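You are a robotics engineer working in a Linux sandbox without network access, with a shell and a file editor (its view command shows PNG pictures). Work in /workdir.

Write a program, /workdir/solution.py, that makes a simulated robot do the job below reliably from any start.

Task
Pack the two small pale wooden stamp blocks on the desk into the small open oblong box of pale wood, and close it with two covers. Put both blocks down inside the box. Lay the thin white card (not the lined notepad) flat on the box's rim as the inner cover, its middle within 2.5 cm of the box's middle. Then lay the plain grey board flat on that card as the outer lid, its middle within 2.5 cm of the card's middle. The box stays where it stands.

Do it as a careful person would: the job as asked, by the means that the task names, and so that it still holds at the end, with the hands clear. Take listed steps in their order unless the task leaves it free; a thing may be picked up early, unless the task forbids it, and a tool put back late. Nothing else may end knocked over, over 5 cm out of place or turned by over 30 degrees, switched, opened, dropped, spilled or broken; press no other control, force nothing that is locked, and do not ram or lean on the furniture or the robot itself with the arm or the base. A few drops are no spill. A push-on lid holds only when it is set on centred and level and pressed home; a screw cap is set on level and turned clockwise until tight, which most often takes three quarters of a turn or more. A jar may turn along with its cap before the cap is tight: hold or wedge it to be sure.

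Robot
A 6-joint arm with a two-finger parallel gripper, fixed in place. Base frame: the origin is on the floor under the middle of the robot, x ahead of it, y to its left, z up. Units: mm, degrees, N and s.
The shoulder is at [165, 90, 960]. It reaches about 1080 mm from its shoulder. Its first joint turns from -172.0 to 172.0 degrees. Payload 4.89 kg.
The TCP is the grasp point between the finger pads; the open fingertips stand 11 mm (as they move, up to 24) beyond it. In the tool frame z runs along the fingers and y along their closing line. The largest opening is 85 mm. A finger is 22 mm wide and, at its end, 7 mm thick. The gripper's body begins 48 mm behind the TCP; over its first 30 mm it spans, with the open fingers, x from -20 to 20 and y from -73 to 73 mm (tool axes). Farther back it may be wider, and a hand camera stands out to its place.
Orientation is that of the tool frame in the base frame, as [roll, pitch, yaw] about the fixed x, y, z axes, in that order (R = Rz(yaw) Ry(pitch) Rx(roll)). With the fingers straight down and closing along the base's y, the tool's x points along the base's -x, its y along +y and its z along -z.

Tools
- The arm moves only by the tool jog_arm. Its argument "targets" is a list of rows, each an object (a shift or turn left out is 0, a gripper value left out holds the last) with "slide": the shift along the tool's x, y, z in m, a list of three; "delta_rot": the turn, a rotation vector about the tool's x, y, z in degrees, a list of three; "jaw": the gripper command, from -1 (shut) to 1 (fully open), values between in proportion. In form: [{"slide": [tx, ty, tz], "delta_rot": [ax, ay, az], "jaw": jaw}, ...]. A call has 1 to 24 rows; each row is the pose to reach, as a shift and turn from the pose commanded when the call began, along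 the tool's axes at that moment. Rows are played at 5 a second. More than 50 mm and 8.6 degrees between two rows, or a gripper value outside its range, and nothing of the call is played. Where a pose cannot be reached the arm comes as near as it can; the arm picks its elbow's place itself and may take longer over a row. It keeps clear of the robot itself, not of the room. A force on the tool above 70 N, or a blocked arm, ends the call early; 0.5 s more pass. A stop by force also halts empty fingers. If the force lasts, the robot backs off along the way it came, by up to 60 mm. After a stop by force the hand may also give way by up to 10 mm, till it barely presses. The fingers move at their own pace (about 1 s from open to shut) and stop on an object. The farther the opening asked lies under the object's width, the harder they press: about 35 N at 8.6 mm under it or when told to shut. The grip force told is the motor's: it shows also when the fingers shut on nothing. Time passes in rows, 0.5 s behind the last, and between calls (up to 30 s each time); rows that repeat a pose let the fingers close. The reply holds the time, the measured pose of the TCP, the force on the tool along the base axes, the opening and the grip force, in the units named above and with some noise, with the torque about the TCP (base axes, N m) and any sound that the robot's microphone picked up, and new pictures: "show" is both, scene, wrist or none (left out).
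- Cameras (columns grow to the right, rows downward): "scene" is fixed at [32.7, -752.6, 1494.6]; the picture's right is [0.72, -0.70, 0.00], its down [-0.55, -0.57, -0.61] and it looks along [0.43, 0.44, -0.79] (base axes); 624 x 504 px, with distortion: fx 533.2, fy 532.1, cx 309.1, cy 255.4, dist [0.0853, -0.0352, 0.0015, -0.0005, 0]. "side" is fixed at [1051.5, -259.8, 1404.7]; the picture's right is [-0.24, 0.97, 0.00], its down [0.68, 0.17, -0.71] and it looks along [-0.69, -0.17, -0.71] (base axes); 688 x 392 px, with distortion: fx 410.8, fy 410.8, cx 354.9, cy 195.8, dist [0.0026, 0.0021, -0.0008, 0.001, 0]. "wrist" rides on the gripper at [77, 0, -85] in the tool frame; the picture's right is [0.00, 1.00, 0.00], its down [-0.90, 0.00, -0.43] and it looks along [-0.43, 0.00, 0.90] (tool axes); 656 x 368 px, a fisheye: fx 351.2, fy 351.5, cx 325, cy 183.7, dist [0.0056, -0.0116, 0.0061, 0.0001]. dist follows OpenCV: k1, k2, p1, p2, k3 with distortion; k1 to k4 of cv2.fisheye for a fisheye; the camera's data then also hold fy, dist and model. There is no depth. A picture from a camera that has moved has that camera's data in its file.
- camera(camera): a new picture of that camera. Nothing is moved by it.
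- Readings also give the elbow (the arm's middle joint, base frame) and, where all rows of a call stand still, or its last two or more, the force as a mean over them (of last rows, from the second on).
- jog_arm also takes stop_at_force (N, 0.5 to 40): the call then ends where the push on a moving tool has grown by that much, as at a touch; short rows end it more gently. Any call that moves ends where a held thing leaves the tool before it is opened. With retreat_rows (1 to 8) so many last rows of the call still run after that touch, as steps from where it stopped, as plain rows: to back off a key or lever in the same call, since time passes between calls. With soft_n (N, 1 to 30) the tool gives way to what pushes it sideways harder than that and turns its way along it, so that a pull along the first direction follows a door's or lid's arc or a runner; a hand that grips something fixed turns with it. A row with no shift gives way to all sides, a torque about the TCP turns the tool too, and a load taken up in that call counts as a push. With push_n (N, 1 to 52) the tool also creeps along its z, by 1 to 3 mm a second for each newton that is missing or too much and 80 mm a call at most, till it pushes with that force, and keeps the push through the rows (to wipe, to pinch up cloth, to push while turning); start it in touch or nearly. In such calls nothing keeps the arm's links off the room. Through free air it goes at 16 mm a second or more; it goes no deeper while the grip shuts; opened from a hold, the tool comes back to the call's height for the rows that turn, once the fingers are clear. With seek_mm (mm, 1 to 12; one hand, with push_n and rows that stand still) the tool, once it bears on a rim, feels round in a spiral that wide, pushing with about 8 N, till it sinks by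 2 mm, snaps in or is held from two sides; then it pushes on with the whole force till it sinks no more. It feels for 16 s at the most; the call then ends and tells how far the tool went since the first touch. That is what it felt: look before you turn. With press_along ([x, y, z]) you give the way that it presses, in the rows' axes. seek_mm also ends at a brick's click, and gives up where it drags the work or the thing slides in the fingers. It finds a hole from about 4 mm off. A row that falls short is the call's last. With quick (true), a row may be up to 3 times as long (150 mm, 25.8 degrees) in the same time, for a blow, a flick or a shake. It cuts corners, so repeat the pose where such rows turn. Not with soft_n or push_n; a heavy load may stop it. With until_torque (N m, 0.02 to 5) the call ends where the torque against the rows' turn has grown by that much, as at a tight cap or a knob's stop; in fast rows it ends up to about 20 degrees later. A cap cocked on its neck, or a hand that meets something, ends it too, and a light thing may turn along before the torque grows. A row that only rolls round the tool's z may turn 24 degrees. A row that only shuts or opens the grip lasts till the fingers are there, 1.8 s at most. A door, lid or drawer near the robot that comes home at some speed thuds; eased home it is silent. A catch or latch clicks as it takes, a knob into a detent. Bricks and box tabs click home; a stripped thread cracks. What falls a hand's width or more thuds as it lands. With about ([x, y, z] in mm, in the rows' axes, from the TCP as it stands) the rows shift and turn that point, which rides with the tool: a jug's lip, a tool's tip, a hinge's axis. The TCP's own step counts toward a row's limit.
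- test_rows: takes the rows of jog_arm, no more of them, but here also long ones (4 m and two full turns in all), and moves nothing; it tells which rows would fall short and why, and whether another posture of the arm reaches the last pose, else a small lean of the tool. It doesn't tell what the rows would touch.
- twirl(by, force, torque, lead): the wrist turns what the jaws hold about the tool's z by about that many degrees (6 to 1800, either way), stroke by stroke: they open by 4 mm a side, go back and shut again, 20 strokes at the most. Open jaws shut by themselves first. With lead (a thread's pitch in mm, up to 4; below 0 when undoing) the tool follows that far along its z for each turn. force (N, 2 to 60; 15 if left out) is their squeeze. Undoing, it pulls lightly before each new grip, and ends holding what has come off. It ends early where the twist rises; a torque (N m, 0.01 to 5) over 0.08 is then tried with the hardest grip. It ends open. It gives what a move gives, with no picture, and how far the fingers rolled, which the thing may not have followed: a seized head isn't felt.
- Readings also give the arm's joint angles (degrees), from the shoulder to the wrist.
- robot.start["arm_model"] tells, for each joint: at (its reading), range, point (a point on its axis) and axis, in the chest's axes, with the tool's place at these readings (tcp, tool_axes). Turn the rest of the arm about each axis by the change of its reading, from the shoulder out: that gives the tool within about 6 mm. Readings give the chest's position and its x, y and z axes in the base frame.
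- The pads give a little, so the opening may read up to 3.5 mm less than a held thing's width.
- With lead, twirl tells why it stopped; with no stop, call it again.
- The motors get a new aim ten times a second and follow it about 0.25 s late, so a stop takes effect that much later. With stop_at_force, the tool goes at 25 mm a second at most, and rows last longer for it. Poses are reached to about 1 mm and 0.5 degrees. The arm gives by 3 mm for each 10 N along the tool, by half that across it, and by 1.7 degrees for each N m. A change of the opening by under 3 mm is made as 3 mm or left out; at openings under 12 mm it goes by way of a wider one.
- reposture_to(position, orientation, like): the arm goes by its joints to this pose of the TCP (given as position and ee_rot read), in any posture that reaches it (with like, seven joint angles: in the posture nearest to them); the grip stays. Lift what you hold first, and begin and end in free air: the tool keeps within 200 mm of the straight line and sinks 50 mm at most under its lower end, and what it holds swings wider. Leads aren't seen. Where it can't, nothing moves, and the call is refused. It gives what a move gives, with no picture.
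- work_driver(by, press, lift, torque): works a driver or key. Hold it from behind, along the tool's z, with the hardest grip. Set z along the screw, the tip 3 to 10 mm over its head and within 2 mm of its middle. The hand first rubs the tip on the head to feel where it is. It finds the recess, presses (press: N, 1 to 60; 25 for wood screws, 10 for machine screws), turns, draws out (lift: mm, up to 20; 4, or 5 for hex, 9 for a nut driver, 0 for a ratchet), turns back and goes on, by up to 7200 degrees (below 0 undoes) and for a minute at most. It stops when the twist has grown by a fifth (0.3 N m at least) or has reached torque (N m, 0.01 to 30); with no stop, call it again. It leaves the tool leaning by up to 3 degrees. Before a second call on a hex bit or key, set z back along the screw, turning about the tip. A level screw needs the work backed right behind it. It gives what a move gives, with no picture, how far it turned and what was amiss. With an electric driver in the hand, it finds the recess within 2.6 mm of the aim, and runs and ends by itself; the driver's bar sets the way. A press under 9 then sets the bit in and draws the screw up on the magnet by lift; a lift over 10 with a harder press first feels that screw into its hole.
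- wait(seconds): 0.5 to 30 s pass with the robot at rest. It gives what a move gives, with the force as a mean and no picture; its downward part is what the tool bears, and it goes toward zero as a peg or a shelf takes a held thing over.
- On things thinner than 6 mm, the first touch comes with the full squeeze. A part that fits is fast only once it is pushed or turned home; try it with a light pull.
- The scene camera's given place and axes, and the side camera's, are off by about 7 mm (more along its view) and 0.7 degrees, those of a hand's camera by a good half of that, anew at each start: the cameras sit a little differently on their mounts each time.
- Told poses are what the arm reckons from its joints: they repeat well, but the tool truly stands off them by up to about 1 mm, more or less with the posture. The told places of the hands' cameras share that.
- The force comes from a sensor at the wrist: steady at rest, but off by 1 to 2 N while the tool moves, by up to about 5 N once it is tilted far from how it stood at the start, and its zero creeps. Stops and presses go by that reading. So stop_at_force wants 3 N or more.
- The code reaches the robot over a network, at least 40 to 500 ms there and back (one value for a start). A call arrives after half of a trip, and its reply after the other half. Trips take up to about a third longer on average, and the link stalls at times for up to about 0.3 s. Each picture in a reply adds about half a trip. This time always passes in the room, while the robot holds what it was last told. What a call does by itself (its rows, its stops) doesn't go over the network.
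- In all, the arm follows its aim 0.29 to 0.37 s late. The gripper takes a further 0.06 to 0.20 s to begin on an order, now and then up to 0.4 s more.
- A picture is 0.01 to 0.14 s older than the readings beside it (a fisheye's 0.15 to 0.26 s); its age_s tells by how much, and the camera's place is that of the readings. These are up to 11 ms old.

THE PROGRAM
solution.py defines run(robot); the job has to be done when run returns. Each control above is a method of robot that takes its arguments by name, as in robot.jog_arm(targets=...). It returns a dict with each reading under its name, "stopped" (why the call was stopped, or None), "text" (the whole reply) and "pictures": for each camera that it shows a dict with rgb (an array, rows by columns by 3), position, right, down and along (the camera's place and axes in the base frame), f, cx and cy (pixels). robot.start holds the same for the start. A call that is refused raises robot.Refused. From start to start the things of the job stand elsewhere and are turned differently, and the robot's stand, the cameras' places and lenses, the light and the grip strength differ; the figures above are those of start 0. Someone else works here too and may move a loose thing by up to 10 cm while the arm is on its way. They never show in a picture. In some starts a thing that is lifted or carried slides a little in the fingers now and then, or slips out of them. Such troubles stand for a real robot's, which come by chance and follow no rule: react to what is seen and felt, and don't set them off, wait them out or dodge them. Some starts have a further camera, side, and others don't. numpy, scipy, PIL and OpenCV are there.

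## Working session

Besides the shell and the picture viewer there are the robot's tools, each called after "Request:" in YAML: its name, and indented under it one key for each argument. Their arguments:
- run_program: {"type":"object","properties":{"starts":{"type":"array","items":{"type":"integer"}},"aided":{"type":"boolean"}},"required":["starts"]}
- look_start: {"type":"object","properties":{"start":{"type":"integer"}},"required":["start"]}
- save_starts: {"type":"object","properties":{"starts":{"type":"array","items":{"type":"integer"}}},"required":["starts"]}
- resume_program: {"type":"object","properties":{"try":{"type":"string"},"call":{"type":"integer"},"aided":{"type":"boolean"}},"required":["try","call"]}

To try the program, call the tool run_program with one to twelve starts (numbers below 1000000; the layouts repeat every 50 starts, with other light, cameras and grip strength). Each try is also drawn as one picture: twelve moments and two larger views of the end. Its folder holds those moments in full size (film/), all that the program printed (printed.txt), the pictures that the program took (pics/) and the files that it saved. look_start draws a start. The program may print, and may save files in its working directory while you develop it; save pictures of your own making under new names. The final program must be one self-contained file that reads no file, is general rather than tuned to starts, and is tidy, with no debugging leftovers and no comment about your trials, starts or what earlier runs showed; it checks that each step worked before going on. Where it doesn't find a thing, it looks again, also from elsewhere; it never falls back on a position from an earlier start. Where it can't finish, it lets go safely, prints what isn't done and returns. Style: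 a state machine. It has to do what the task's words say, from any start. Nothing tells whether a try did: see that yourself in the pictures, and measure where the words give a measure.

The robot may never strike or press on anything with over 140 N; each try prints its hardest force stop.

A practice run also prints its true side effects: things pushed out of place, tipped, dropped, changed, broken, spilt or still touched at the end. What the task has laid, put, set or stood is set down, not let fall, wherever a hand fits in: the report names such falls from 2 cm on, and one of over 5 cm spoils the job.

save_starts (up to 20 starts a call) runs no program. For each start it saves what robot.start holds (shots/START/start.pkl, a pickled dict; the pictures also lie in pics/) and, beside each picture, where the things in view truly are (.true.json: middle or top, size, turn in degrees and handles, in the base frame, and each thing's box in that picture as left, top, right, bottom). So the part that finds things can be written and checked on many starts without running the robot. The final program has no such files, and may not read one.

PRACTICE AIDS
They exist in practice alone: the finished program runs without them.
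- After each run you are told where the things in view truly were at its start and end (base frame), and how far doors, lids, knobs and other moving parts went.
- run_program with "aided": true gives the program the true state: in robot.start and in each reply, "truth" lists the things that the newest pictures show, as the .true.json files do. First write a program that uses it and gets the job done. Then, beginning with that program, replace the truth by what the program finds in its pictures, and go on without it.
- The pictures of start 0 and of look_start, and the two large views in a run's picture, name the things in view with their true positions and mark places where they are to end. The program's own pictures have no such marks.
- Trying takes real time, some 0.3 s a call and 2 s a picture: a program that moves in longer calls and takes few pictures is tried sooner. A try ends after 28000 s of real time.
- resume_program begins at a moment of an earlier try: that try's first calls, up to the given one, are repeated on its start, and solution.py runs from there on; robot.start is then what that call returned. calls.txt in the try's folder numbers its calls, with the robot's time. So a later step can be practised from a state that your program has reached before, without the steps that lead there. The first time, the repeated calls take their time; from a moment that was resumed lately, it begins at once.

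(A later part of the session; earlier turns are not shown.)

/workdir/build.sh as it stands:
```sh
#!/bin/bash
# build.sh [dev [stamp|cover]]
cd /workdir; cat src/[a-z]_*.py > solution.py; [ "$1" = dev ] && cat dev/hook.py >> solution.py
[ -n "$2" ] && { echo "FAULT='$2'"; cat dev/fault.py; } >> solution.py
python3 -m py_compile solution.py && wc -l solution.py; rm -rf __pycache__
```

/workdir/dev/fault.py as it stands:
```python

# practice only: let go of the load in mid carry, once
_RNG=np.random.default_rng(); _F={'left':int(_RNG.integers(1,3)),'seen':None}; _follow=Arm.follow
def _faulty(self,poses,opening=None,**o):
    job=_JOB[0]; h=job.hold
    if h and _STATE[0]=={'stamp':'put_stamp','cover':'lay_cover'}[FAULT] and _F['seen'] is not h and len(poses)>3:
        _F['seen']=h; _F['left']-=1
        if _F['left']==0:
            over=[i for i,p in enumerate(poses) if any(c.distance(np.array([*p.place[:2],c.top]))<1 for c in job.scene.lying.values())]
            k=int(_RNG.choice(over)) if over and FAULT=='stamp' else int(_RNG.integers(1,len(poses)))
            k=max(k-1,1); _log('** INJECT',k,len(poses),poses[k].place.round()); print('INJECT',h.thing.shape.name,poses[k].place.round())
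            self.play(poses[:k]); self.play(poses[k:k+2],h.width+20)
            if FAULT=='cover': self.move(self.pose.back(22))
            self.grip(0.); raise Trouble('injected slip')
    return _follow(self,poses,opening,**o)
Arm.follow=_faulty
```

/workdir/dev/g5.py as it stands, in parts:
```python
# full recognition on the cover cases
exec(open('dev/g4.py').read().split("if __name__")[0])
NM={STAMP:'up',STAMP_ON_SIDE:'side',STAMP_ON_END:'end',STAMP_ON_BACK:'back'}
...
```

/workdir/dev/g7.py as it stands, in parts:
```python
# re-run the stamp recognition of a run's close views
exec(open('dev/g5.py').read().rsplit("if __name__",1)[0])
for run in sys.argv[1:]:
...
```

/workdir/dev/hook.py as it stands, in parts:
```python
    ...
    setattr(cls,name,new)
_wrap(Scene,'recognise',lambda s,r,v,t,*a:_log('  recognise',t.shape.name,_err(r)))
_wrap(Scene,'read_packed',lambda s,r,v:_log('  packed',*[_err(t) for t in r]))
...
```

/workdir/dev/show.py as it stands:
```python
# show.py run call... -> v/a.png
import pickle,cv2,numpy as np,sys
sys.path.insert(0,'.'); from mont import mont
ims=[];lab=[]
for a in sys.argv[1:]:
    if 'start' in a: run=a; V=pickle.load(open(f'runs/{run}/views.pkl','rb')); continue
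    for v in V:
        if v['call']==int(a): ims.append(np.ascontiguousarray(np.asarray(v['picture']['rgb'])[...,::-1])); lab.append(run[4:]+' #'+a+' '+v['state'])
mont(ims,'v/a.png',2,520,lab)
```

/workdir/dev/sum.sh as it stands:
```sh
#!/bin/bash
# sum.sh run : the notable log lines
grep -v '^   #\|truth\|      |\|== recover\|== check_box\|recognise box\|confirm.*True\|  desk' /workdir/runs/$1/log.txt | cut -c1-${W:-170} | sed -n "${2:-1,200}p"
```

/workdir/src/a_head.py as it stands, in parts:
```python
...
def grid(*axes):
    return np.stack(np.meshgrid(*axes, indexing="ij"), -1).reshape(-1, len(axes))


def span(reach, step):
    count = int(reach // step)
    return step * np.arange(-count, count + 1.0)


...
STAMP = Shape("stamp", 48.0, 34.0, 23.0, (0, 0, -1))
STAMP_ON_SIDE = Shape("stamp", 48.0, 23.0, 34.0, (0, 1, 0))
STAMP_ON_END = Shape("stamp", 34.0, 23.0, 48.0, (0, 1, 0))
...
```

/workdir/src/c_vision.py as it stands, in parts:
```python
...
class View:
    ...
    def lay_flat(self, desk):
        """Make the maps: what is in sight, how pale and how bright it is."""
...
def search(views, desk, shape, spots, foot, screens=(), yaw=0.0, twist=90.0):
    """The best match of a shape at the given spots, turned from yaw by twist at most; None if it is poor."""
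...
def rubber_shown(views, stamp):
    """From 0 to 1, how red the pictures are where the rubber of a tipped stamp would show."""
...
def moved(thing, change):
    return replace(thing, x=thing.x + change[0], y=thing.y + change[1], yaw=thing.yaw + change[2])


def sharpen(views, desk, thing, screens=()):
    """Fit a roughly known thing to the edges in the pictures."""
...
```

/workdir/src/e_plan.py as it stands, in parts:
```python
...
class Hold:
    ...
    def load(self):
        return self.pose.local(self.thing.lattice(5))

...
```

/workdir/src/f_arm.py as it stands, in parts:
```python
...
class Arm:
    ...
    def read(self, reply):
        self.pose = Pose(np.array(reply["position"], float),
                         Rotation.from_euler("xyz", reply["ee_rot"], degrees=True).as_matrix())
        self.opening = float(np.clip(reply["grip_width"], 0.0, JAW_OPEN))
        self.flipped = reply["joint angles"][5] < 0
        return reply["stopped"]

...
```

View /workdir/v/a.png

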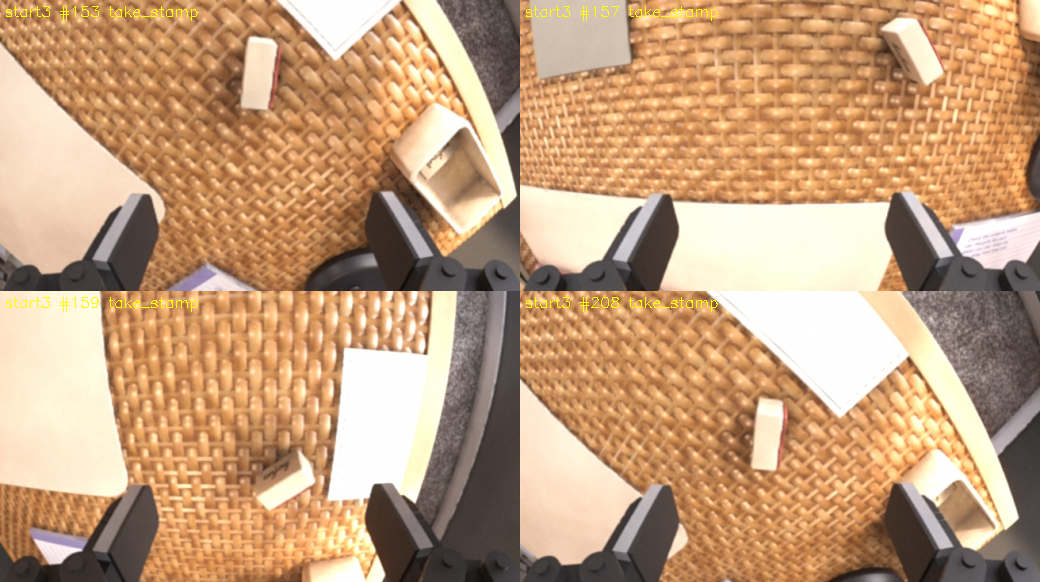

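```bash
cd /workdir && cat > dev/g8.py <<'E'
exec(open('dev/g5.py').read().rsplit("if __name__",1)[0])
for v,w,d in load('014_start3'):
    if v['call'] in (157,159,162):
        print(v['things']); w.lay_flat(d); sp=np.array([540,-567])+grid(span(10,5),span(10,5))
        for sh in (STAMP,STAMP_ON_SIDE,STAMP_ON_END):
            m=search([w],d,sh,sp,d.z); print('  ',NM[sh],m and (round(m.score,2),round(m.x),round(m.y),rubber_shown([w],m),rubber_shown([w],moved(m,[0,0,180]))))
E
python3 dev/g8.py
```

```text
[('box', np.float64(733.4023813118627), np.float64(-498.23574049662386), np.float64(5.067653703746571), np.float64(735.0832192447006)), ('card', np.float64(502.7421508121027), np.float64(-468.8486138771175), np.float64(0.03642486365600757), np.float64(735.0832192447006)), ('board', np.float64(254.63218485138609), np.float64(-498.35128151532086), np.float64(-90.05528836288349), np.float64(735.0832192447006)), ('stamp', np.float64(438.01149309278173), np.float64(-588.9086515510946), np.float64(-88.75204284875062), np.float64(735.0832192447006)), ('stamp', np.float64(697.6755999560115), np.float64(-502.90982799593394), np.float64(95.06765370374657), np.float64(740.0832192447006))]
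   up None
   side (0.66, 538, -567, np.float32(0.48595488), np.float32(0.0))
   end (0.5, 534, -574, np.float32(0.13967872), np.float32(0.0))
[('box', np.float64(733.4023813118627), np.float64(-498.23574049662386), np.float64(5.067653703746571), np.float64(735.0832192447006)), ('card', np.float64(502.7421508121027), np.float64(-468.8486138771175), np.float64(0.03642486365600757), np.float64(735.0832192447006)), ('board', np.float64(254.63218485138609), np.float64(-498.35128151532086), np.float64(-90.05528836288349), np.float64(735.0832192447006)), ('stamp', np.float64(438.01149309278173), np.float64(-588.9086515510946), np.float64(-88.75204284875062), np.float64(735.0832192447006)), ('stamp', np.float64(697.6755999560115), np.float64(-502.90982799593394), np.float64(95.06765370374657), np.float64(740.0832192447006))]
   up None
   side (0.7, 535, -569, np.float32(0.120686166), np.float32(0.0))
   end None
[('box', np.float64(733.4023813118627), np.float64(-498.23574049662386), np.float64(5.067653703746571), np.float64(735.0832192447006)), ('card', np.float64(502.7421508121027), np.float64(-468.8486138771175), np.float64(0.03642486365600757), np.float64(735.0832192447006)), ('board', np.float64(254.63218485138609), np.float64(-498.35128151532086), np.float64(-90.05528836288349), np.float64(735.0832192447006)), ('stamp', np.float64(438.01149309278173), np.float64(-588.9086515510946), np.float64(-88.75204284875062), np.float64(735.0832192447006)), ('stamp', np.float64(697.6755999560115), np.float64(-502.90982799593394), np.float64(95.06765370374657), np.float64(740.0832192447006))]
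   up None
   side (0.56, 535, -570, 0.0, 0.0)
   end (0.5, 527, -569, 0.0, 0.0)
```

```bash
cd /workdir; sed -i 's/lambda s,r,v,t,\*a:_log/lambda s,r,v,t:_log/' dev/hook.py; ./build.sh dev cover
```

```text
1842 solution.py
```

Request:
run_program:
  starts: [28,29,30,31,32,33,34,36]
  aided: true

```text
start 28: the program ran to its end; ended at 917 s after 311 calls; force stops 0; side effects: cover board doesn't lie flat; picture: runs/017_start28/film.png
truly, at the start (base frame, mm): wooden stamp middle [330.0, -660.0, 746.0], turned 60.0 degrees; wooden box middle [738.0, -553.0, 760.0], turned 5.0 degrees; wooden stamp middle [308.0, -551.0, 746.0], turned -76.0 degrees; insert card middle [562.0, -561.0, 735.0], turned 0.0 degrees; cane desk top top [100.0, -795.0, 735.0], turned 0.0 degrees; cover board middle [142.0, -618.0, 737.0], turned 0.0 degrees; sliding window middle [612.0, 435.0, 1179.0], slid to 0.0 (shut 0.0, open 500.0)
truly, at the end (base frame, mm): wooden stamp middle [754.0, -551.0, 751.0], turned 95.0 degrees; wooden box middle [738.0, -553.0, 760.0], turned 5.0 degrees; wooden stamp middle [698.0, -557.0, 751.0], turned -86.0 degrees; insert card middle [738.0, -549.0, 785.0], turned 5.0 degrees; cane desk top top [100.0, -795.0, 735.0], turned 0.0 degrees; cover board middle [628.0, -546.0, 773.0], turned -25.0 degrees; desk lamp shade middle [686.0, -694.0, 923.0], turned to -0.0 degrees (shut 0.0, open 50.0)
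truly, parts that move: sliding window slides from 0 (shut) to 500 (open) mm: 0 at the start, 0 to 0 on the way, 0 at the end; desk lamp shade turns from 0 (shut) to 50 (open) degrees: -0 at the start, -0 to -0 on the way, -0 at the end; desk lamp button slides from 0 (shut) to 2 (open) mm: -0 at the start, -0 to -0 on the way, -0 at the end; keyboard delete key slides from 0 (shut) to 2 (open) mm: -0 at the start, -0 to -0 on the way, -0 at the end; keyboard zero key slides from 0 (shut) to 2 (open) mm: -0 at the start, -0 to -0 on the way, -0 at the end; keyboard dash key slides from 0 (shut) to 2 (open) mm: -0 at the start, -0 to -0 on the way, -0 at the end; keyboard nine key slides from 0 (shut) to 2 (open) mm: -0 at the start, -0 to -0 on the way, -0 at the end; keyboard p key slides from 0 (shut) to 2 (open) mm: -0 at the start, -0 to -0 on the way, -0 at the end
INJECT board [ 654. -447.  820.]
LAY_COVER: injected slip
CHECK_BOX: the box does not hold what it should
SURVEY: the box is not to be seen
CHECK_BOX: the arm fell short of a pose
CHECK_BOX: the box does not hold what it should
SURVEY: the box is not to be seen
CHECK_BOX: the box does not hold what it should
SURVEY: the box is not to be seen
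CHECK_BOX: the box does not hold what it should
TAKE_STAMP: the fingers did not close on the stamp
SURVEY: the arm fell short of a pose
Not done: first stamp in the box, second stamp in the box, card on the box, board on the card.
MD CB TS PS CB MR CB TS PS CB SC SC TC LC CC SC SC SC TC LC R S CB R S R S CB R S CB R S R S CB R S R S CB R S CB TS TS TS TS R S | t 917 calls 311 pics 99 real 1473

start 29: the program ran to its end; ended at 404 s after 170 calls; force stops 0; side effects: none; picture: runs/017_start29/film.png
truly, at the start (base frame, mm): wooden stamp middle [331.0, -663.0, 746.0], turned 100.0 degrees; wooden box middle [788.0, -557.0, 760.0], turned 5.0 degrees; wooden stamp middle [595.0, -665.0, 746.0], turned 101.0 degrees; insert card middle [294.0, -502.0, 735.0], turned 0.0 degrees; cane desk top top [100.0, -795.0, 735.0], turned 0.0 degrees; cover board middle [147.0, -662.0, 737.0], turned 0.0 degrees; file folder middle [-32.0, -644.0, 987.0], turned -3.0 degrees; file folder middle [-48.0, -649.0, 984.0], turned -3.0 degrees
truly, at the end (base frame, mm): wooden stamp middle [750.0, -564.0, 751.0], turned -86.0 degrees; wooden box middle [788.0, -557.0, 760.0], turned 5.0 degrees; wooden stamp middle [808.0, -559.0, 751.0], turned -85.0 degrees; insert card middle [819.0, -573.0, 785.0], turned -3.0 degrees; cane desk top top [100.0, -795.0, 735.0], turned 0.0 degrees; cover board middle [789.0, -548.0, 788.0], turned 5.0 degrees; desk lamp shade middle [686.0, -694.0, 923.0], turned to -0.0 degrees (shut 0.0, open 50.0)
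truly, parts that move: desk lamp shade turns from 0 (shut) to 50 (open) degrees: -0 at the start, -0 to -0 on the way, -0 at the end; desk lamp button slides from 0 (shut) to 2 (open) mm: -0 at the start, -0 to -0 on the way, -0 at the end; keyboard delete key slides from 0 (shut) to 2 (open) mm: -0 at the start, -0 to -0 on the way, -0 at the end; keyboard dash key slides from 0 (shut) to 2 (open) mm: -0 at the start, -0 to -0 on the way, -0 at the end; keyboard zero key slides from 0 (shut) to 2 (open) mm: -0 at the start, -0 to -0 on the way, -0 at the end; keyboard nine key slides from 0 (shut) to 2 (open) mm: -0 at the start, -0 to -0 on the way, -0 at the end; keyboard p key slides from 0 (shut) to 2 (open) mm: -0 at the start, -0 to -0 on the way, -0 at the end; keyboard enter key slides from 0 (shut) to 2 (open) mm: -0 at the start, -0 to -0 on the way, -0 at the end
INJECT board [ 755. -458.  818.]
LAY_COVER: injected slip
Done.
MD CB TS PS CB MR CB TS PS TS PS CB SC SC TC LC CC SC SC SC SC TC LC R S CC | t 404 calls 170 pics 38 real 660

start 30: the program ran to its end; ended at 466 s after 175 calls; force stops 0; side effects: none; picture: runs/017_start30/film.png
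truly, at the start (base frame, mm): wooden stamp middle [354.0, -487.0, 746.0], turned 167.0 degrees; wooden box middle [755.0, -451.0, 760.0], turned 5.0 degrees; wooden stamp middle [606.0, -469.0, 746.0], turned -18.0 degrees; insert card middle [434.0, -584.0, 735.0], turned 0.0 degrees; cane desk top top [100.0, -695.0, 735.0], turned 0.0 degrees; cover board middle [164.0, -513.0, 737.0], turned 0.0 degrees
truly, at the end (base frame, mm): wooden stamp middle [716.0, -454.0, 751.0], turned 94.0 degrees; wooden box middle [755.0, -451.0, 760.0], turned 5.0 degrees; wooden stamp middle [773.0, -452.0, 751.0], turned -85.0 degrees; insert card middle [753.0, -447.0, 785.0], turned 5.0 degrees; cane desk top top [100.0, -695.0, 735.0], turned 0.0 degrees; cover board middle [753.0, -443.0, 788.0], turned 9.0 degrees; desk lamp shade middle [686.0, -594.0, 923.0], turned to -0.0 degrees (shut 0.0, open 50.0)
truly, parts that move: desk lamp shade turns from 0 (shut) to 50 (open) degrees: -0 at the start, -0 to -0 on the way, -0 at the end; desk lamp button slides from 0 (shut) to 2 (open) mm: -0 at the start, -0 to -0 on the way, -0 at the end; keyboard delete key slides from 0 (shut) to 2 (open) mm: -0 at the start, -0 to -0 on the way, -0 at the end; keyboard zero key slides from 0 (shut) to 2 (open) mm: -0 at the start, -0 to -0 on the way, -0 at the end; keyboard dash key slides from 0 (shut) to 2 (open) mm: -0 at the start, -0 to -0 on the way, -0 at the end; keyboard nine key slides from 0 (shut) to 2 (open) mm: -0 at the start, -0 to -0 on the way, -0 at the end; keyboard p key slides from 0 (shut) to 2 (open) mm: -0 at the start, -0 to -0 on the way, -0 at the end; keyboard enter key slides from 0 (shut) to 2 (open) mm: -0 at the start, -0 to -0 on the way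, -0 at the end
INJECT card [ 482. -338.  819.]
LAY_COVER: injected slip
Done.
MD CB TS PS CB MR CB TS PS CB SC SC SC TC LC R S CB SC TC LC CC SC SC SC TC LC CC | t 466 calls 175 pics 39 real 742

start 31: the program ran to its end; ended at 608 s after 223 calls; force stops 0; side effects: none; picture: runs/017_start31/film.png
truly, at the start (base frame, mm): wooden stamp middle [621.0, -582.0, 746.0], turned 146.0 degrees; wooden box middle [741.0, -460.0, 760.0], turned 5.0 degrees; wooden stamp middle [313.0, -591.0, 746.0], turned 11.0 degrees; insert card middle [492.0, -501.0, 735.0], turned 0.0 degrees; cane desk top top [100.0, -695.0, 735.0], turned 0.0 degrees; cover board middle [160.0, -517.0, 737.0], turned 0.0 degrees
truly, at the end (base frame, mm): wooden stamp middle [760.0, -458.0, 751.0], turned 95.0 degrees; wooden box middle [741.0, -460.0, 760.0], turned 5.0 degrees; wooden stamp middle [701.0, -460.0, 751.0], turned -86.0 degrees; insert card middle [741.0, -453.0, 785.0], turned 5.0 degrees; cane desk top top [100.0, -695.0, 735.0], turned 0.0 degrees; cover board middle [742.0, -449.0, 788.0], turned 9.0 degrees; desk lamp shade middle [686.0, -594.0, 923.0], turned to -0.0 degrees (shut 0.0, open 50.0)
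truly, parts that move: desk lamp shade turns from 0 (shut) to 50 (open) degrees: -0 at the start, -0 to -0 on the way, -0 at the end; keyboard delete key slides from 0 (shut) to 2 (open) mm: -0 at the start, -0 to -0 on the way, -0 at the end; keyboard zero key slides from 0 (shut) to 2 (open) mm: -0 at the start, -0 to -0 on the way, -0 at the end; keyboard dash key slides from 0 (shut) to 2 (open) mm: -0 at the start, -0 to -0 on the way, -0 at the end; keyboard nine key slides from 0 (shut) to 2 (open) mm: -0 at the start, -0 to -0 on the way, -0 at the end; keyboard p key slides from 0 (shut) to 2 (open) mm: -0 at the start, -0 to -0 on the way, -0 at the end; keyboard enter key slides from 0 (shut) to 2 (open) mm: -0 at the start, -0 to -0 on the way, -0 at the end; keyboard eight key slides from 0 (shut) to 2 (open) mm: -0 at the start, -0 to -0 on the way, -0 at the end
INJECT card [ 600. -361.  818.]
LAY_COVER: injected slip
TAKE_COVER: the fingers did not close on the card
Done.
MD CB TS PS CB MR CB TS PS TS PS CB SC SC TC LC R S CB SC SC TC R S CB SC SC TC LC CC SC SC SC TC LC CC | t 608 calls 223 pics 51 real 989

start 32: the program ran to its end; ended at 438 s after 165 calls; force stops 0; side effects: none; picture: runs/017_start32/film.png
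truly, at the start (base frame, mm): wooden stamp middle [561.0, -630.0, 746.0], turned 167.0 degrees; wooden box middle [754.0, -509.0, 760.0], turned 5.0 degrees; wooden stamp middle [423.0, -586.0, 746.0], turned -176.0 degrees; insert card middle [583.0, -534.0, 735.0], turned 0.0 degrees; cane desk top top [100.0, -745.0, 735.0], turned 0.0 degrees; cover board middle [136.0, -584.0, 737.0], turned 0.0 degrees; file folder middle [-32.0, -594.0, 987.0], turned -3.0 degrees; file folder middle [-48.0, -599.0, 984.0], turned -3.0 degrees; spiral notebook middle [-64.0, -603.0, 977.0], turned -3.0 degrees; sketchbook middle [-80.0, -609.0, 962.0], turned -3.0 degrees; journal middle [-96.0, -609.0, 962.0], turned -3.0 degrees; planner middle [-122.0, -607.0, 959.0], turned -3.0 degrees; file folder middle [-195.0, -588.0, 987.0], turned -3.0 degrees; book middle [-170.0, -620.0, 944.0], turned -3.0 degrees; padded envelope middle [-210.0, -588.0, 984.0], turned -3.0 degrees; spiral notebook middle [-225.0, -587.0, 973.0], turned -3.0 degrees
truly, at the end (base frame, mm): wooden stamp middle [771.0, -508.0, 751.0], turned 95.0 degrees; wooden box middle [754.0, -509.0, 760.0], turned 5.0 degrees; wooden stamp middle [714.0, -514.0, 751.0], turned 94.0 degrees; insert card middle [749.0, -504.0, 785.0], turned 5.0 degrees; cane desk top top [100.0, -745.0, 735.0], turned 0.0 degrees; cover board middle [747.0, -502.0, 788.0], turned 4.0 degrees; desk lamp shade middle [686.0, -644.0, 923.0], turned to -0.0 degrees (shut 0.0, open 50.0)
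truly, parts that move: desk lamp shade turns from 0 (shut) to 50 (open) degrees: -0 at the start, -0 to -0 on the way, -0 at the end; desk lamp button slides from 0 (shut) to 2 (open) mm: -0 at the start, -0 to -0 on the way, -0 at the end; keyboard delete key slides from 0 (shut) to 2 (open) mm: -0 at the start, -0 to -0 on the way, -0 at the end; keyboard dash key slides from 0 (shut) to 2 (open) mm: -0 at the start, -0 to -0 on the way, -0 at the end; keyboard zero key slides from 0 (shut) to 2 (open) mm: -0 at the start, -0 to -0 on the way, -0 at the end; keyboard enter key slides from 0 (shut) to 2 (open) mm: -0 at the start, -0 to -0 on the way, -0 at the end; keyboard p key slides from 0 (shut) to 2 (open) mm: -0 at the start, -0 to -0 on the way, -0 at the end; keyboard nine key slides from 0 (shut) to 2 (open) mm: -0 at the start, -0 to -0 on the way, -0 at the end
INJECT board [ 481. -385.  821.]
LAY_COVER: injected slip
Done.
MD CB TS PS CB MR CB TS PS CB SC SC TC LC CC SC SC SC TC LC R S CC SC TC LC CC | t 438 calls 165 pics 37 real 699

start 33: the program ran to its end; ended at 854 s after 263 calls; force stops 0; side effects: stamp block tipped; stamp block on the floor; stamp block was dropped, not set down; picture: runs/017_start33/film.png
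truly, at the start (base frame, mm): wooden stamp middle [533.0, -445.0, 746.0], turned 60.0 degrees; wooden box middle [696.0, -507.0, 760.0], turned 5.0 degrees; wooden stamp middle [367.0, -467.0, 746.0], turned 131.0 degrees; insert card middle [516.0, -530.0, 735.0], turned 0.0 degrees; cane desk top top [150.0, -745.0, 735.0], turned 0.0 degrees; cover board middle [277.0, -490.0, 737.0], turned 0.0 degrees; file folder middle [18.0, -594.0, 987.0], turned -3.0 degrees; file folder middle [2.0, -599.0, 984.0], turned -3.0 degrees; spiral notebook middle [-14.0, -603.0, 977.0], turned -3.0 degrees; sketchbook middle [-30.0, -609.0, 962.0], turned -3.0 degrees; journal middle [-46.0, -609.0, 962.0], turned -3.0 degrees; planner middle [-72.0, -607.0, 959.0], turned -3.0 degrees; acrylic file sorter middle [-115.0, -585.0, 862.0], turned -3.0 degrees; book middle [-96.0, -621.0, 942.0], turned -3.0 degrees; book middle [-120.0, -620.0, 944.0], turned -3.0 degrees; file folder middle [-145.0, -588.0, 987.0], turned -3.0 degrees
truly, at the end (base frame, mm): wooden stamp middle [225.0, -113.0, 24.0], turned -29.0 degrees; wooden box middle [696.0, -507.0, 760.0], turned 5.0 degrees; wooden stamp middle [734.0, -503.0, 751.0], turned 96.0 degrees; insert card middle [516.0, -530.0, 735.0], turned 0.0 degrees; cane desk top top [150.0, -745.0, 735.0], turned 0.0 degrees; cover board middle [277.0, -490.0, 737.0], turned 0.0 degrees; desk lamp shade middle [736.0, -644.0, 923.0], turned to -0.0 degrees (shut 0.0, open 50.0)
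truly, parts that move: desk lamp shade turns from 0 (shut) to 50 (open) degrees: -0 at the start, -0 to -0 on the way, -0 at the end; keyboard delete key slides from 0 (shut) to 2 (open) mm: -0 at the start, -0 to -0 on the way, -0 at the end; keyboard dash key slides from 0 (shut) to 2 (open) mm: -0 at the start, -0 to -0 on the way, -0 at the end; keyboard zero key slides from 0 (shut) to 2 (open) mm: -0 at the start, -0 to -0 on the way, -0 at the end; keyboard nine key slides from 0 (shut) to 2 (open) mm: -0 at the start, -0 to -0 on the way, -0 at the end; keyboard p key slides from 0 (shut) to 2 (open) mm: -0 at the start, -0 to -0 on the way, -0 at the end; keyboard enter key slides from 0 (shut) to 2 (open) mm: -0 at the start, -0 to -0 on the way, -0 at the end; keyboard eight key slides from 0 (shut) to 2 (open) mm: -0 at the start, -0 to -0 on the way, -0 at the end
TAKE_STAMP: the arm was stopped: stopped in row 7: the held thing left the tool; the commanded pose is now the measured one
PUT_STAMP: the stamp met something on its way down
TAKE_STAMP: the arm was stopped: stopped in row 8: the held thing left the tool; the commanded pose is now the measured one
TAKE_STAMP: the stamp is not where it was
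TAKE_STAMP: the stamp is not where it was
TAKE_STAMP: there is no free way for the arm
TAKE_STAMP: there is no free way for the arm
TAKE_STAMP: the stamp is not where it was
TAKE_STAMP: the fingers did not close on the stamp
TAKE_STAMP: the stamp is not where it was
Not done: second stamp in the box, card on the box, board on the card.
MD CB TS R S CB TS PS CB MR CB TS PS R S CB TS R S CB TS R S CB TS R S CB TS R S CB TS R S CB TS R S CB TS TS R S CB TS R S CB | t 854 calls 263 pics 96 real 1476

start 34: the program ran to its end; ended at 889 s after 335 calls; force stops 0; side effects: none; picture: runs/017_start34/film.png
truly, at the start (base frame, mm): wooden stamp middle [492.0, -537.0, 746.0], turned -83.0 degrees; wooden box middle [841.0, -452.0, 760.0], turned 5.0 degrees; wooden stamp middle [319.0, -578.0, 746.0], turned 156.0 degrees; insert card middle [632.0, -502.0, 735.0], turned 0.0 degrees; cane desk top top [150.0, -695.0, 735.0], turned 0.0 degrees; cover board middle [165.0, -500.0, 737.0], turned 0.0 degrees
truly, at the end (base frame, mm): wooden stamp middle [861.0, -451.0, 751.0], turned -85.0 degrees; wooden box middle [841.0, -452.0, 760.0], turned 5.0 degrees; wooden stamp middle [803.0, -458.0, 751.0], turned 94.0 degrees; insert card middle [837.0, -451.0, 785.0], turned 5.0 degrees; cane desk top top [150.0, -695.0, 735.0], turned 0.0 degrees; cover board middle [840.0, -449.0, 788.0], turned 13.0 degrees; desk lamp shade middle [736.0, -594.0, 923.0], turned to -0.0 degrees (shut 0.0, open 50.0)
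truly, parts that move: desk lamp shade turns from 0 (shut) to 50 (open) degrees: -0 at the start, -0 to -0 on the way, -0 at the end; desk lamp button slides from 0 (shut) to 2 (open) mm: -0 at the start, -0 to -0 on the way, -0 at the end; keyboard delete key slides from 0 (shut) to 2 (open) mm: -0 at the start, -0 to -0 on the way, -0 at the end; keyboard zero key slides from 0 (shut) to 2 (open) mm: -0 at the start, -0 to -0 on the way, -0 at the end; keyboard dash key slides from 0 (shut) to 2 (open) mm: -0 at the start, -0 to -0 on the way, -0 at the end; keyboard nine key slides from 0 (shut) to 2 (open) mm: -0 at the start, -0 to -0 on the way, -0 at the end; keyboard p key slides from 0 (shut) to 2 (open) mm: -0 at the start, -0 to -0 on the way, -0 at the end; keyboard enter key slides from 0 (shut) to 2 (open) mm: -0 at the start, -0 to -0 on the way, -0 at the end
PUT_STAMP: the box has been moved
TAKE_STAMP: the arm was stopped: stopped in row 8: the held thing left the tool; the commanded pose is now the measured one
TAKE_STAMP: the arm was stopped: stopped in row 8: the held thing left the tool; the commanded pose is now the measured one
INJECT card [ 782. -374.  817.]
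LAY_COVER: injected slip
Done.
MD CB TS PS CB MR CB TS PS R S CB TS R S CB TS PS TS TS R S CB TS TS PS TS PS TS PS CB SC SC SC TC LC R S CB SC TC LC CC SC SC SC TC LC CC | t 889 calls 335 pics 81 real 1432

start 36: the program ran to its end; ended at 617 s after 209 calls; force stops 0; side effects: none; picture: runs/017_start36/film.png
truly, at the start (base frame, mm): wooden stamp middle [566.0, -659.0, 746.0], turned 5.0 degrees; wooden box middle [610.0, -494.0, 760.0], turned 5.0 degrees; wooden stamp middle [303.0, -619.0, 746.0], turned -115.0 degrees; insert card middle [391.0, -502.0, 735.0], turned 0.0 degrees; cane desk top top [50.0, -745.0, 735.0], turned 0.0 degrees; cover board middle [64.0, -553.0, 737.0], turned 0.0 degrees
truly, at the end (base frame, mm): wooden stamp middle [590.0, -496.0, 751.0], turned -85.0 degrees; wooden box middle [610.0, -494.0, 760.0], turned 5.0 degrees; wooden stamp middle [648.0, -490.0, 751.0], turned -84.0 degrees; insert card middle [610.0, -489.0, 785.0], turned 5.0 degrees; cane desk top top [50.0, -745.0, 735.0], turned 0.0 degrees; cover board middle [610.0, -484.0, 788.0], turned 5.0 degrees; desk lamp shade middle [636.0, -644.0, 923.0], turned to -0.0 degrees (shut 0.0, open 50.0)
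truly, parts that move: desk lamp shade turns from 0 (shut) to 50 (open) degrees: -0 at the start, -0 to -0 on the way, -0 at the end; keyboard delete key slides from 0 (shut) to 2 (open) mm: -0 at the start, -0 to -0 on the way, -0 at the end; keyboard dash key slides from 0 (shut) to 2 (open) mm: -0 at the start, -0 to -0 on the way, -0 at the end; keyboard zero key slides from 0 (shut) to 2 (open) mm: -0 at the start, -0 to -0 on the way, -0 at the end; keyboard enter key slides from 0 (shut) to 2 (open) mm: -0 at the start, -0 to -0 on the way, -0 at the end; keyboard p key slides from 0 (shut) to 2 (open) mm: -0 at the start, -0 to -0 on the way, -0 at the end; keyboard nine key slides from 0 (shut) to 2 (open) mm: -0 at the start, -0 to -0 on the way, -0 at the end; desk lamp button slides from 0 (shut) to 2 (open) mm: -0 at the start, -0 to -0 on the way, -0 at the end
TAKE_STAMP: the fingers did not close on the stamp
INJECT card [ 438. -389.  820.]
LAY_COVER: injected slip
Done.
MD CB TS R S CB TS PS CB MR CB TS PS TS PS CB SC SC TC LC R S CB SC TC LC CC SC SC SC SC TC LC CC | t 617 calls 209 pics 49 real 980
```

```bash
cd /workdir; W=190 dev/sum.sh 017_start33 '4,36'; echo; W=190 dev/sum.sh 017_start34 '10,52'
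```

```text
  packed
== take_stamp call 23 t 76.2
  recognise stamp stamp@(367,-465,734,y-49) s0.97 e(0.0 1.6 -0.1)
   plan_stamp Pinch(quarter=2, lean=8, shift=0.0, skew=0, play=16, tumble=False)
** SLID wooden stamp take_stamp # 32 [ 3.6 -3.8 53.1] ([362.0, -464.0, 747.0], 128.0, 1)
!! Trouble('the arm was stopped: stopped in row 7: the held thing left the tool; the commanded pose is now the measured one')
== survey call 34 t 99.0
  things box@(696,-506,734,y5) s0.96 e(0.1 1.3 0.0) card@(516,-530,734,y-0) s0.91 e(0.1 0.5 -0.0) board@(277,-489,734,y90) s0.85 e(-0.1 1.3 0.1) stamp@(362,-463,734,y-54) s0.90 e(0.0 0.9 -1.
  packed
== take_stamp call 47 t 154.8
  recognise stamp stamp@(362,-462,734,y-52) s0.94 e(0.4 1.6 0.3)
   plan_stamp Pinch(quarter=2, lean=8, shift=0.0, skew=0, play=16, tumble=False)
== put_stamp call 56 t 175.2
  packed stamp@(703,-505,739,y95) s1.00 e(0.4 0.9 0.1)
== make_room call 64 t 196.8
  packed stamp@(733,-502,739,y95) s0.99 e(-0.5 0.7 -1.0)
== take_stamp call 72 t 218.8
  recognise stamp stamp@(528,-452,735,y60) s0.95 e(-5.2 -7.1 0.3)
   plan_stamp Pinch(quarter=0, lean=8, shift=0.0, skew=0, play=16, tumble=False)
** SLID wooden stamp take_stamp # 81 [ 8.6  0.5 -0.6] ([536.0, -437.0, 811.0], 61.0, 0)
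== put_stamp call 81 t 240.0
!! Trouble('the stamp met something on its way down')
== survey call 90 t 262.4
  things box@(697,-506,734,y5) s0.97 e(0.6 1.3 0.0) card@(516,-529,734,y-0) s0.91 e(0.0 0.7 -0.0) board@(277,-489,734,y-90) s0.88 e(-0.1 1.4 0.0) stamp@(532,-443,734,y51) s0.82 e(0.0 1.6 -9.
  packed stamp@(733,-502,739,y95) s1.00 e(-0.6 0.8 -1.0)
== take_stamp call 103 t 313.5
  recognise stamp stamp@(527,-452,735,y61) s0.91 e(-4.8 -7.2 0.9)
   plan_stamp Pinch(quarter=0, lean=8, shift=0.0, skew=0, play=16, tumble=False)
** SLID wooden stamp take_stamp # 112 [ 55.4 206.2  52.2] ([734.0, -503.0, 751.0], 96.0, 0)
!! Trouble('the arm was stopped: stopped in row 8: the held thing left the tool; the commanded pose is now the measured one')
== survey call 114 t 336.9
  things box@(696,-506,734,y5) s0.97 e(0.4 1.1 0.0) card@(516,-529,734,y-0) s0.91 e(0.0 0.7 -0.1) board@(277,-489,734,y-90) s0.89 e(-0.2 1.3 0.0) (48.0,)stamp@(61,-719,734,y-63) s0.39 e(-164
  packed stamp@(734,-502,739,y95) s1.00 e(-0.5 0.6 -0.9)

== make_room call 43 t 120.5
  packed stamp@(802,-461,739,y95) s1.00 e(-0.8 -2.7 0.8)
== take_stamp call 53 t 151.7
  recognise stamp stamp@(491,-536,734,y-83) s1.00 e(-0.9 0.5 -0.0)
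   plan_stamp Pinch(quarter=2, lean=-8, shift=0.0, skew=0, play=16, tumble=False)
== put_stamp call 62 t 172.0
  confirm box False
!! Trouble('the box has been moved')
** SLID wooden stamp recover # 71 [-0.5 -0.   3.8] ([491.0, -537.0, 806.0], -83.0, 3)
== survey call 74 t 202.6
  things box@(841,-452,734,y5) s0.89 e(-0.4 0.1 -0.0) board@(164,-499,734,y-90) s0.99 e(-0.9 0.7 -0.1) card@(631,-503,734,y-0) s0.88 e(-0.9 -0.6 -0.0) stamp@(491,-535,734,y95) s0.99 e(-0.4 0
  packed stamp@(802,-461,739,y95) s1.00 e(-0.9 -2.7 0.7)
== take_stamp call 87 t 240.5
  recognise stamp stamp@(490,-536,734,y-83) s1.00 e(-1.1 0.4 -0.2)
   plan_stamp Pinch(quarter=2, lean=-8, shift=0.0, skew=0, play=16, tumble=False)
** SLID wooden stamp take_stamp # 96 [-21.4 -80.8  55.9] ([413.0, -567.0, 751.0], -61.0, 171)
!! Trouble('the arm was stopped: stopped in row 8: the held thing left the tool; the commanded pose is now the measured one')
== survey call 98 t 263.2
  things box@(841,-452,734,y5) s0.89 e(0.1 -0.4 0.0) board@(164,-499,734,y90) s0.98 e(-1.0 0.7 -0.4) card@(631,-503,734,y-0) s0.88 e(-0.7 -0.8 -0.1) (23.0,)stamp@(410,-567,734,y-66) s1.00 e(
  packed stamp@(802,-461,739,y90) s1.00 e(-0.9 -3.0 -4.2)
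== take_stamp call 111 t 305.1
  recognise stamp (23.0,)stamp@(411,-565,734,y-65) s1.00 e(-1.9 1.8 -4.2)
  recognise stamp (23.0,)stamp@(411,-566,734,y-65) s1.00 e(-1.7 1.5 -4.1)
   plan_stamp Pinch(quarter=2, lean=0, shift=0.0, skew=0, play=16, tumble=False)
== put_stamp call 123 t 332.9
== take_stamp call 128 t 349.4
  recognise stamp (23.0,)stamp@(418,-570,734,y4) s1.00 e(0.0 1.9 -0.6)
  recognise stamp (23.0,)stamp@(418,-571,734,y5) s1.00 e(0.0 1.4 -0.4)
   plan_stamp Pinch(quarter=1, lean=-45, shift=0.0, skew=0.0, play=16.0, tumble=True)
  confirm stamp False
== take_stamp call 135 t 364.8
  recognise stamp (23.0,)stamp@(419,-570,734,y5) s0.99 e(0.6 1.9 0.1)
  recognise stamp (23.0,)stamp@(417,-571,734,y5) s1.00 e(-1.2 1.4 -0.4)
   plan_stamp Pinch(quarter=1, lean=-45, shift=0.0, skew=0.0, play=16.0, tumble=True)
  confirm stamp False
!! Trouble('the arm was stopped: stopped in row 8: the held thing left the tool; the commanded pose is now the measured one')
== survey call 148 t 390.2
  things box@(841,-452,734,y5) s0.88 e(0.3 0.3 0.1) board@(165,-499,734,y90) s0.97 e(-0.5 1.1 -0.2) card@(631,-502,734,y-0) s0.87 e(-0.9 -0.4 -0.0) (23.0,)stamp@(419,-634,734,y-27) s0.90 e(1
  packed stamp@(804,-461,739,y95) s1.00 e(0.8 -2.7 0.8)
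== take_stamp call 161 t 436.4
  recognise stamp (23.0,)stamp@(419,-634,734,y-30) s0.99 e(1.6 -61.9 -35.3)
  recognise stamp (23.0,)stamp@(419,-634,734,y-30) s0.99 e(1.8 -62.1 -35.3)
   plan_stamp Pinch(quarter=3, lean=36, shift=0.0, skew=0.0, play=16.0, tumble=True)
```

```bash
cd /workdir && grep -H '\*\* MOVED' runs/0*/log.txt | sed 's/runs.//; s/.log.txt:\*\* MOVED//' | awk '{k=$1" "$2" "$3; if(!(k in s)){s[k]=1; print}}' | sed 's/\.0//g' | cut -c1-150; echo; sed -n '/== put_stamp call 62/,/== recover/p' runs/017_start34/log.txt | cut -c1-150; grep -B3 -A4 'held thing left' runs/017_start3[34]/log.txt | grep '#' | sed 's/runs.017_//; s/.log.txt//' | cut -c1-120
```

```text
008_start3 wooden stamp ([335, -643, 746], 148, 0) from ([420, -607, 746], 150, 0) take_stamp # 28
008_start5 wooden stamp ([329, -662, 746], -56, 0) from ([273, -670, 746], -52, 0) take_stamp # 25
009_start15 wooden stamp ([627, -599, 746], -177, 0) from ([564, -612, 746], -174, 0) take_stamp # 48
009_start21 wooden stamp ([312, -590, 746], -7, 0) from ([336, -645, 746], -8, 0) take_stamp # 53
009_start9 cover board ([118, -620, 737], 0, 0) from ([141, -524, 737], 0, 0) slide_cover # 94
011_start6 wooden stamp ([314, -542, 812], -104, 90) from ([315, -540, 752], -104, 90) side # 20
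014_start3 wooden stamp ([636, -562, 746], 143, 0) from ([680, -604, 746], 143, 0) take_stamp # 111
014_start4 wooden stamp ([454, -495, 746], -161, 0) from ([439, -564, 746], 5, 0) map_desk # 12
014_start6 wooden stamp ([478, -600, 746], -1, 0) from ([480, -542, 746], -5, 0) take_stamp # 27
015_start17 wooden stamp ([324, -513, 746], -94, 0) from ([294, -568, 746], -93, 0) take_stamp # 27
015_start20 insert card ([344, -561, 735], 0, 0) from ([422, -515, 735], 0, 0) slide_cover # 96
015_start23 wooden stamp ([620, -586, 752], 117, 90) from ([688, -574, 751], 94, 0) put_stamp # 59
015_start24 wooden stamp ([432, -510, 747], -90, 0) from ([377, -485, 746], -81, 0) take_stamp # 27
016_start28 wooden stamp ([271, -587, 746], -82, 0) from ([308, -551, 746], -76, 0) map_desk # 25
016_start34 wooden stamp ([449, -497, 746], -80, 0) from ([492, -537, 746], -83, 0) map_desk # 38
017_start29 insert card ([818, -565, 790], -2, 11) from ([788, -552, 785], 5, 0) lay_cover # 150
017_start31 insert card ([477, -447, 735], -4, 0) from ([552, -390, 735], -4, 0) take_cover # 137
017_start34 wooden stamp ([418, -635, 747], 150, 180) from ([417, -572, 747], -175, 180) take_stamp # 180
017_start36 wooden stamp ([361, -623, 746], -108, 0) from ([303, -619, 746], -115, 0) take_stamp # 29

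== put_stamp call 62 t 172.0
   #63 jog n24  t178 p[799.0, -395.3, 833.9] F[-0.3, -0.3, 0.3] w33.8 q[-35, 55, 53, 111, 95, -101] 
   #64 jog n8  t180 p[859.4, -449.9, 837.4] F[0.4, -0.6, 1.3] w33.8 q[-36, 69, 25, 101, 96, -131] 
   #65 camera
  confirm box False
   #66 jog n7  t183 p[841.3, -430.0, 933.0] F[0.5, -0.2, 0.5] w33.8 q[-37, 68, 13, 81, 90, -127] 
   #67 camera
  recognise box box@(840,-448,734,y5) s0.88 e(-1.0 4.4 -0.5)
!! Trouble('the box has been moved')
== recover call 67 t 182.6
start33-   #30 jog n14 {'stop_at_force': 4.0} t92 p[366.0, -465.1, 767.0] F[0.6, -0.1, 0.0] w50.3 q[-72, 29, 120, 156, 8
start33-   #31 jog n2  t94 p[366.0, -465.1, 767.3] F[1.0, -1.0, 0.9] w34.0 q[-72, 29, 120, 157, 86, -23] 
start33:   #32 jog n8  t96 p[361.9, -458.4, 821.4] F[0.7, 0.5, -0.2] w0.0 q[-72, 21, 120, 148, 87, -22] stopped in row 7
start33-** SLID wooden stamp take_stamp # 32 [ 3.6 -3.8 53.1] ([362.0, -464.0, 747.0], 128.0, 1)
start33-   #33 jog n2  t97 p[361.9, -458.5, 821.3] F[1.1, 0.1, -0.5] w0.0 q[-72, 21, 120, 148, 87, -22] 
start33-   #34 jog n4 {'stop_at_force': 15.0} t99 p[360.6, -457.3, 831.6] F[0.6, -0.2, -0.9] w0.0 q[-72, 20, 120, 147, 8
start33-   #110 jog n14 {'stop_at_force': 4.0} t330 p[528.0, -451.0, 768.2] F[1.4, -1.1, -0.1] w50.3 q[-53, 38, 99, 140,
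start33-   #111 jog n2  t332 p[528.0, -451.0, 768.4] F[1.4, -1.1, 0.3] w34.0 q[-53, 38, 99, 140, 97, 65] 
start33:   #112 jog n8  t334 p[532.0, -442.5, 832.8] F[0.7, -0.1, -0.6] w0.0 q[-52, 32, 97, 132, 97, 66] stopped in row 
start33-** SLID wooden stamp take_stamp # 112 [ 55.4 206.2  52.2] ([734.0, -503.0, 751.0], 96.0, 0)
start33-   #113 jog n2  t336 p[532.0, -442.5, 832.8] F[0.9, 0.0, -0.5] w0.0 q[-52, 32, 97, 132, 97, 66] 
start34-   #94 jog n14 {'stop_at_force': 4.0} t257 p[489.6, -537.2, 766.3] F[0.4, 0.1, 0.5] w50.0 q[-63, 44, 84, 121, 87
start34-   #95 jog n2  t259 p[489.5, -537.3, 766.7] F[0.8, -0.7, 0.1] w33.8 q[-63, 44, 84, 121, 87, 19] 
start34:   #96 jog n8  t261 p[491.3, -545.7, 830.6] F[0.5, 0.1, -0.3] w0.0 q[-63, 40, 80, 113, 87, 19] stopped in row 8:
start34-** SLID wooden stamp take_stamp # 96 [-21.4 -80.8  55.9] ([413.0, -567.0, 751.0], -61.0, 171)
start34-   #97 jog n2  t262 p[491.3, -545.7, 830.4] F[0.7, 0.1, -0.6] w0.0 q[-63, 40, 80, 113, 87, 19] 
start34-   #98 jog n2 {'stop_at_force': 15.0} t263 p[491.5, -545.7, 831.5] F[0.9, 0.0, -0.4] w0.0 q[-63, 40, 80, 113, 87
start34-   #144 jog n14 {'stop_at_force': 4.0} t384 p[418.5, -586.9, 761.6] F[0.4, -0.3, -0.5] w64.1 q[-73, 66, 41, 64, 
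start34-   #145 jog n2  t386 p[418.5, -587.0, 761.8] F[0.1, -0.2, -0.7] w47.9 q[-73, 66, 41, 64, 81, 9] 
start34:   #146 jog n8  t388 p[421.6, -632.5, 807.3] F[0.3, 0.3, -0.9] w31.3 q[-73, 75, 16, 48, 81, 8] stopped in row 8:
start34-   #147 jog n2  t389 p[421.7, -632.5, 807.2] F[0.5, 0.4, -1.1] w0.0 q[-73, 75, 16, 47, 81, 8] 
start34-   #148 jog n2 {'stop_at_force': 15.0} t390 p[421.7, -632.5, 807.2] F[0.0, 0.3, -0.6] w0.0 q[-73, 75, 16, 47, 81
```

```bash
cd /workdir && python3 - <<'E'
import pickle
for r,lo,hi in (('017_start33',72,107),('017_start34',60,70)):
    print([(v['call'],v['state']) for v in pickle.load(open(f'runs/{r}/views.pkl','rb')) if lo<=v['call']<=hi])
E
grep -A22 '== take_stamp call 2' runs/017_start36/log.txt | head -26 | cut -c1-160;  W=150 dev/sum.sh 017_start31 '20,50'
```

```text
[(72, 'check_box'), (74, 'take_stamp'), (77, 'take_stamp'), (83, 'put_stamp'), (93, 'survey'), (95, 'survey'), (97, 'survey'), (99, 'survey'), (101, 'survey'), (103, 'check_box'), (105, 'take_stamp')]
[(65, 'put_stamp'), (67, 'put_stamp')]
== take_stamp call 23 t 75.3
   #24 jog n13  t80 p[301.8, -649.8, 868.1] F[0.1, 0.0, 0.0] w84.7 q[-80, 34, 85, 120, 90, 9] 
   #25 camera
  recognise stamp stamp@(302,-618,736,y65) s0.99 e(-0.8 1.2 -0.1)
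   plan_stamp Pinch(quarter=0, lean=0, shift=0.0, skew=0, play=16, tumble=False)
   #26 jog n2  t84 p[302.0, -649.8, 868.2] F[-0.1, 0.4, 0.1] w50.0 q[-80, 34, 85, 120, 90, 9] 
   #27 jog n7  t86 p[302.6, -618.6, 832.5] F[0.0, -0.1, -0.1] w50.0 q[-80, 34, 93, 127, 89, 35] 
   #28 camera
  confirm stamp True
   #29 jog n2  t88 p[301.8, -617.4, 816.8] F[0.3, 0.2, -0.4] w50.0 q[-80, 35, 93, 129, 89, 34] 
** MOVED wooden stamp ([361.0, -623.0, 746.0], -108.0, 0) from ([303.0, -619.0, 746.0], -115.0, 0) take_stamp # 29
   #30 jog n14 {'stop_at_force': 4.0} t92 p[302.6, -618.2, 767.3] F[0.3, 0.1, -0.2] w50.0 q[-80, 39, 95, 134, 89, 34] 
      truth wooden stamp ([363.0, -623.0, 746.0], -107.0, 0)
   #31 jog n2  t95 p[302.6, -618.2, 767.3] F[0.3, -0.2, -0.4] w0.0 q[-80, 39, 95, 134, 89, 34] 
   #32 jog n2  t97 p[302.6, -618.2, 767.3] F[0.4, 0.0, -0.2] w50.4 q[-80, 39, 95, 134, 89, 34] 
!! Trouble('the fingers did not close on the stamp')
== recover call 32 t 97.1
   #33 jog n14 {'stop_at_force': 15.0} t101 p[301.9, -617.8, 832.1] F[-0.1, 0.1, -0.3] w50.8 q[-80, 34, 93, 127, 90, 35] 
== survey call 33 t 101.0
   #34 jog n13  t105 p[299.8, -398.3, 1163.5] F[0.5, -1.0, -0.4] w85.0 q[-75, -6, 93, 86, 89, 14] 
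   #35 jog n2  t107 p[300.5, -399.8, 1165.4] F[0.2, -0.3, -0.3] w85.0 q[-75, -5, 92, 86, 90, 14] 
   #36 camera
   #37 jog n8  t110 p[560.0, -440.1, 1110.2] F[-0.2, 0.1, -0.7] w85.0 q[-56, 21, 69, 89, 80, 83] 
  packed stamp@(703,-460,739,y95) s1.00 e(2.4 0.1 1.2) stamp@(760,-456,739,y90) s1.00 e(0.3 1.7 -4.8)
== slide_cover call 80 t 216.1
  recognise card card@(493,-499,734,y0) s0.94 e(1.2 1.6 0.2)
   plan_slide (array([ 493., -499.,  754.]), array([-28., 113.,  -0.]), 60.0, array([ 0.,  0., -1.]), 90)
== slide_cover call 89 t 237.1
  recognise card card@(467,-392,734,y0) s0.88 e(1.0 1.3 0.4)
== take_cover call 91 t 240.6
  recognise card card@(466,-392,734,y0) s0.88 e(-0.3 1.0 0.3)
== lay_cover call 100 t 266.7
   plan_lay (array([ 734.8, -391.5,  786.4]), array([ 0.09, -1.  ,  0.  ]), np.float64(15.0))
** INJECT 6 14 [ 600. -361.  818.]
** SLID insert card lay_cover # 102 [-26.2 -45.4  -7. ] ([599.0, -423.0, 773.0], -3.0, 46)
** SLID insert card lay_cover # 103 [  1.7 -37.5  15.5] ([600.0, -416.0, 735.0], -4.0, 0)
!! Trouble('injected slip')
== survey call 105 t 274.4
  things box@(741,-458,734,y5) s0.89 e(-0.2 1.7 0.2) board@(160,-516,734,y-90) s0.98 e(0.2 1.1 -0.2) card@(600,-416,734,y-4) s0.85 e(-0.3 0.5 -0.0) st
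  packed stamp@(703,-460,739,y95) s1.00 e(2.3 0.3 1.2) stamp@(760,-457,739,y95) s1.00 e(0.3 0.5 0.2)
== slide_cover call 120 t 326.2
  recognise card card@(601,-415,734,y-4) s0.89 e(0.7 0.8 0.0)
   plan_slide (array([ 601., -415.,  754.]), array([-61.,  28.,   0.]), 60.0, array([ 0.,  0., -1.]), 90)
== slide_cover call 129 t 345.4
  recognise card card@(553,-389,734,y-4) s0.89 e(0.9 1.2 0.0)
== take_cover call 131 t 349.0
  recognise card card@(552,-389,734,y-4) s0.89 e(-0.4 0.7 0.1)
** MOVED insert card ([477.0, -447.0, 735.0], -4.0, 0) from ([552.0, -390.0, 735.0], -4.0, 0) take_cover # 137
!! Trouble('the fingers did not close on the card')
== survey call 141 t 377.0
  things box@(742,-458,734,y5) s0.90 e(0.7 1.7 0.1) board@(161,-516,734,y-90) s0.98 e(0.6 0.9 0.1) card@(478,-446,734,y-4) s0.89 e(0.6 0.7 -0.1) stamp
  packed stamp@(703,-460,739,y90) s1.00 e(2.0 0.1 -3.8) stamp@(760,-456,739,y90) s1.00 e(-0.1 1.7 -4.8)
== slide_cover call 156 t 425.2
  recognise card card@(478,-446,734,y-4) s0.91 e(1.2 0.6 -0.1)
```

```bash
cd /workdir && python3 dev/show.py 017_start33 74 105 017_start34 65 67 && cat > dev/g8.py <<'E'
exec(open('dev/g5.py').read().rsplit("if __name__",1)[0])
for v,w,d in load('017_start33'):
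    if v['call'] in (74,105):
        w.lay_flat(d); u=min(v['truth']['wooden stamp'],key=lambda u:u['centre'][0]); c=np.array(u['centre'][:2]); sp=c+grid(span(30,5),span(30,5)); print(u['centre'],u['yaw'])
        for foot in (d.z,d.z+1):
            m=search([w],d,STAMP,sp,foot); s=sharpen([w],d,m); print('  ',round(m.score,2),(m.xy-c).round(1),round(m.yaw),'sharp',(s.xy-c).round(1),round(s.yaw))
E
python3 dev/g8.py
```

```text
[533.0, -445.0, 746.0] 60.0
   0.88 [0.  1.5] 60 sharp [-0.1  1.3] 60
   1.18 [0. 3.] 57 sharp [-0.2  1.5] 60
[532.0, -445.0, 746.0] 60.0
   0.87 [0.  1.5] 60 sharp [0.2 1.3] 60
   1.18 [0. 3.] 57 sharp [0.1 1.5] 60
```

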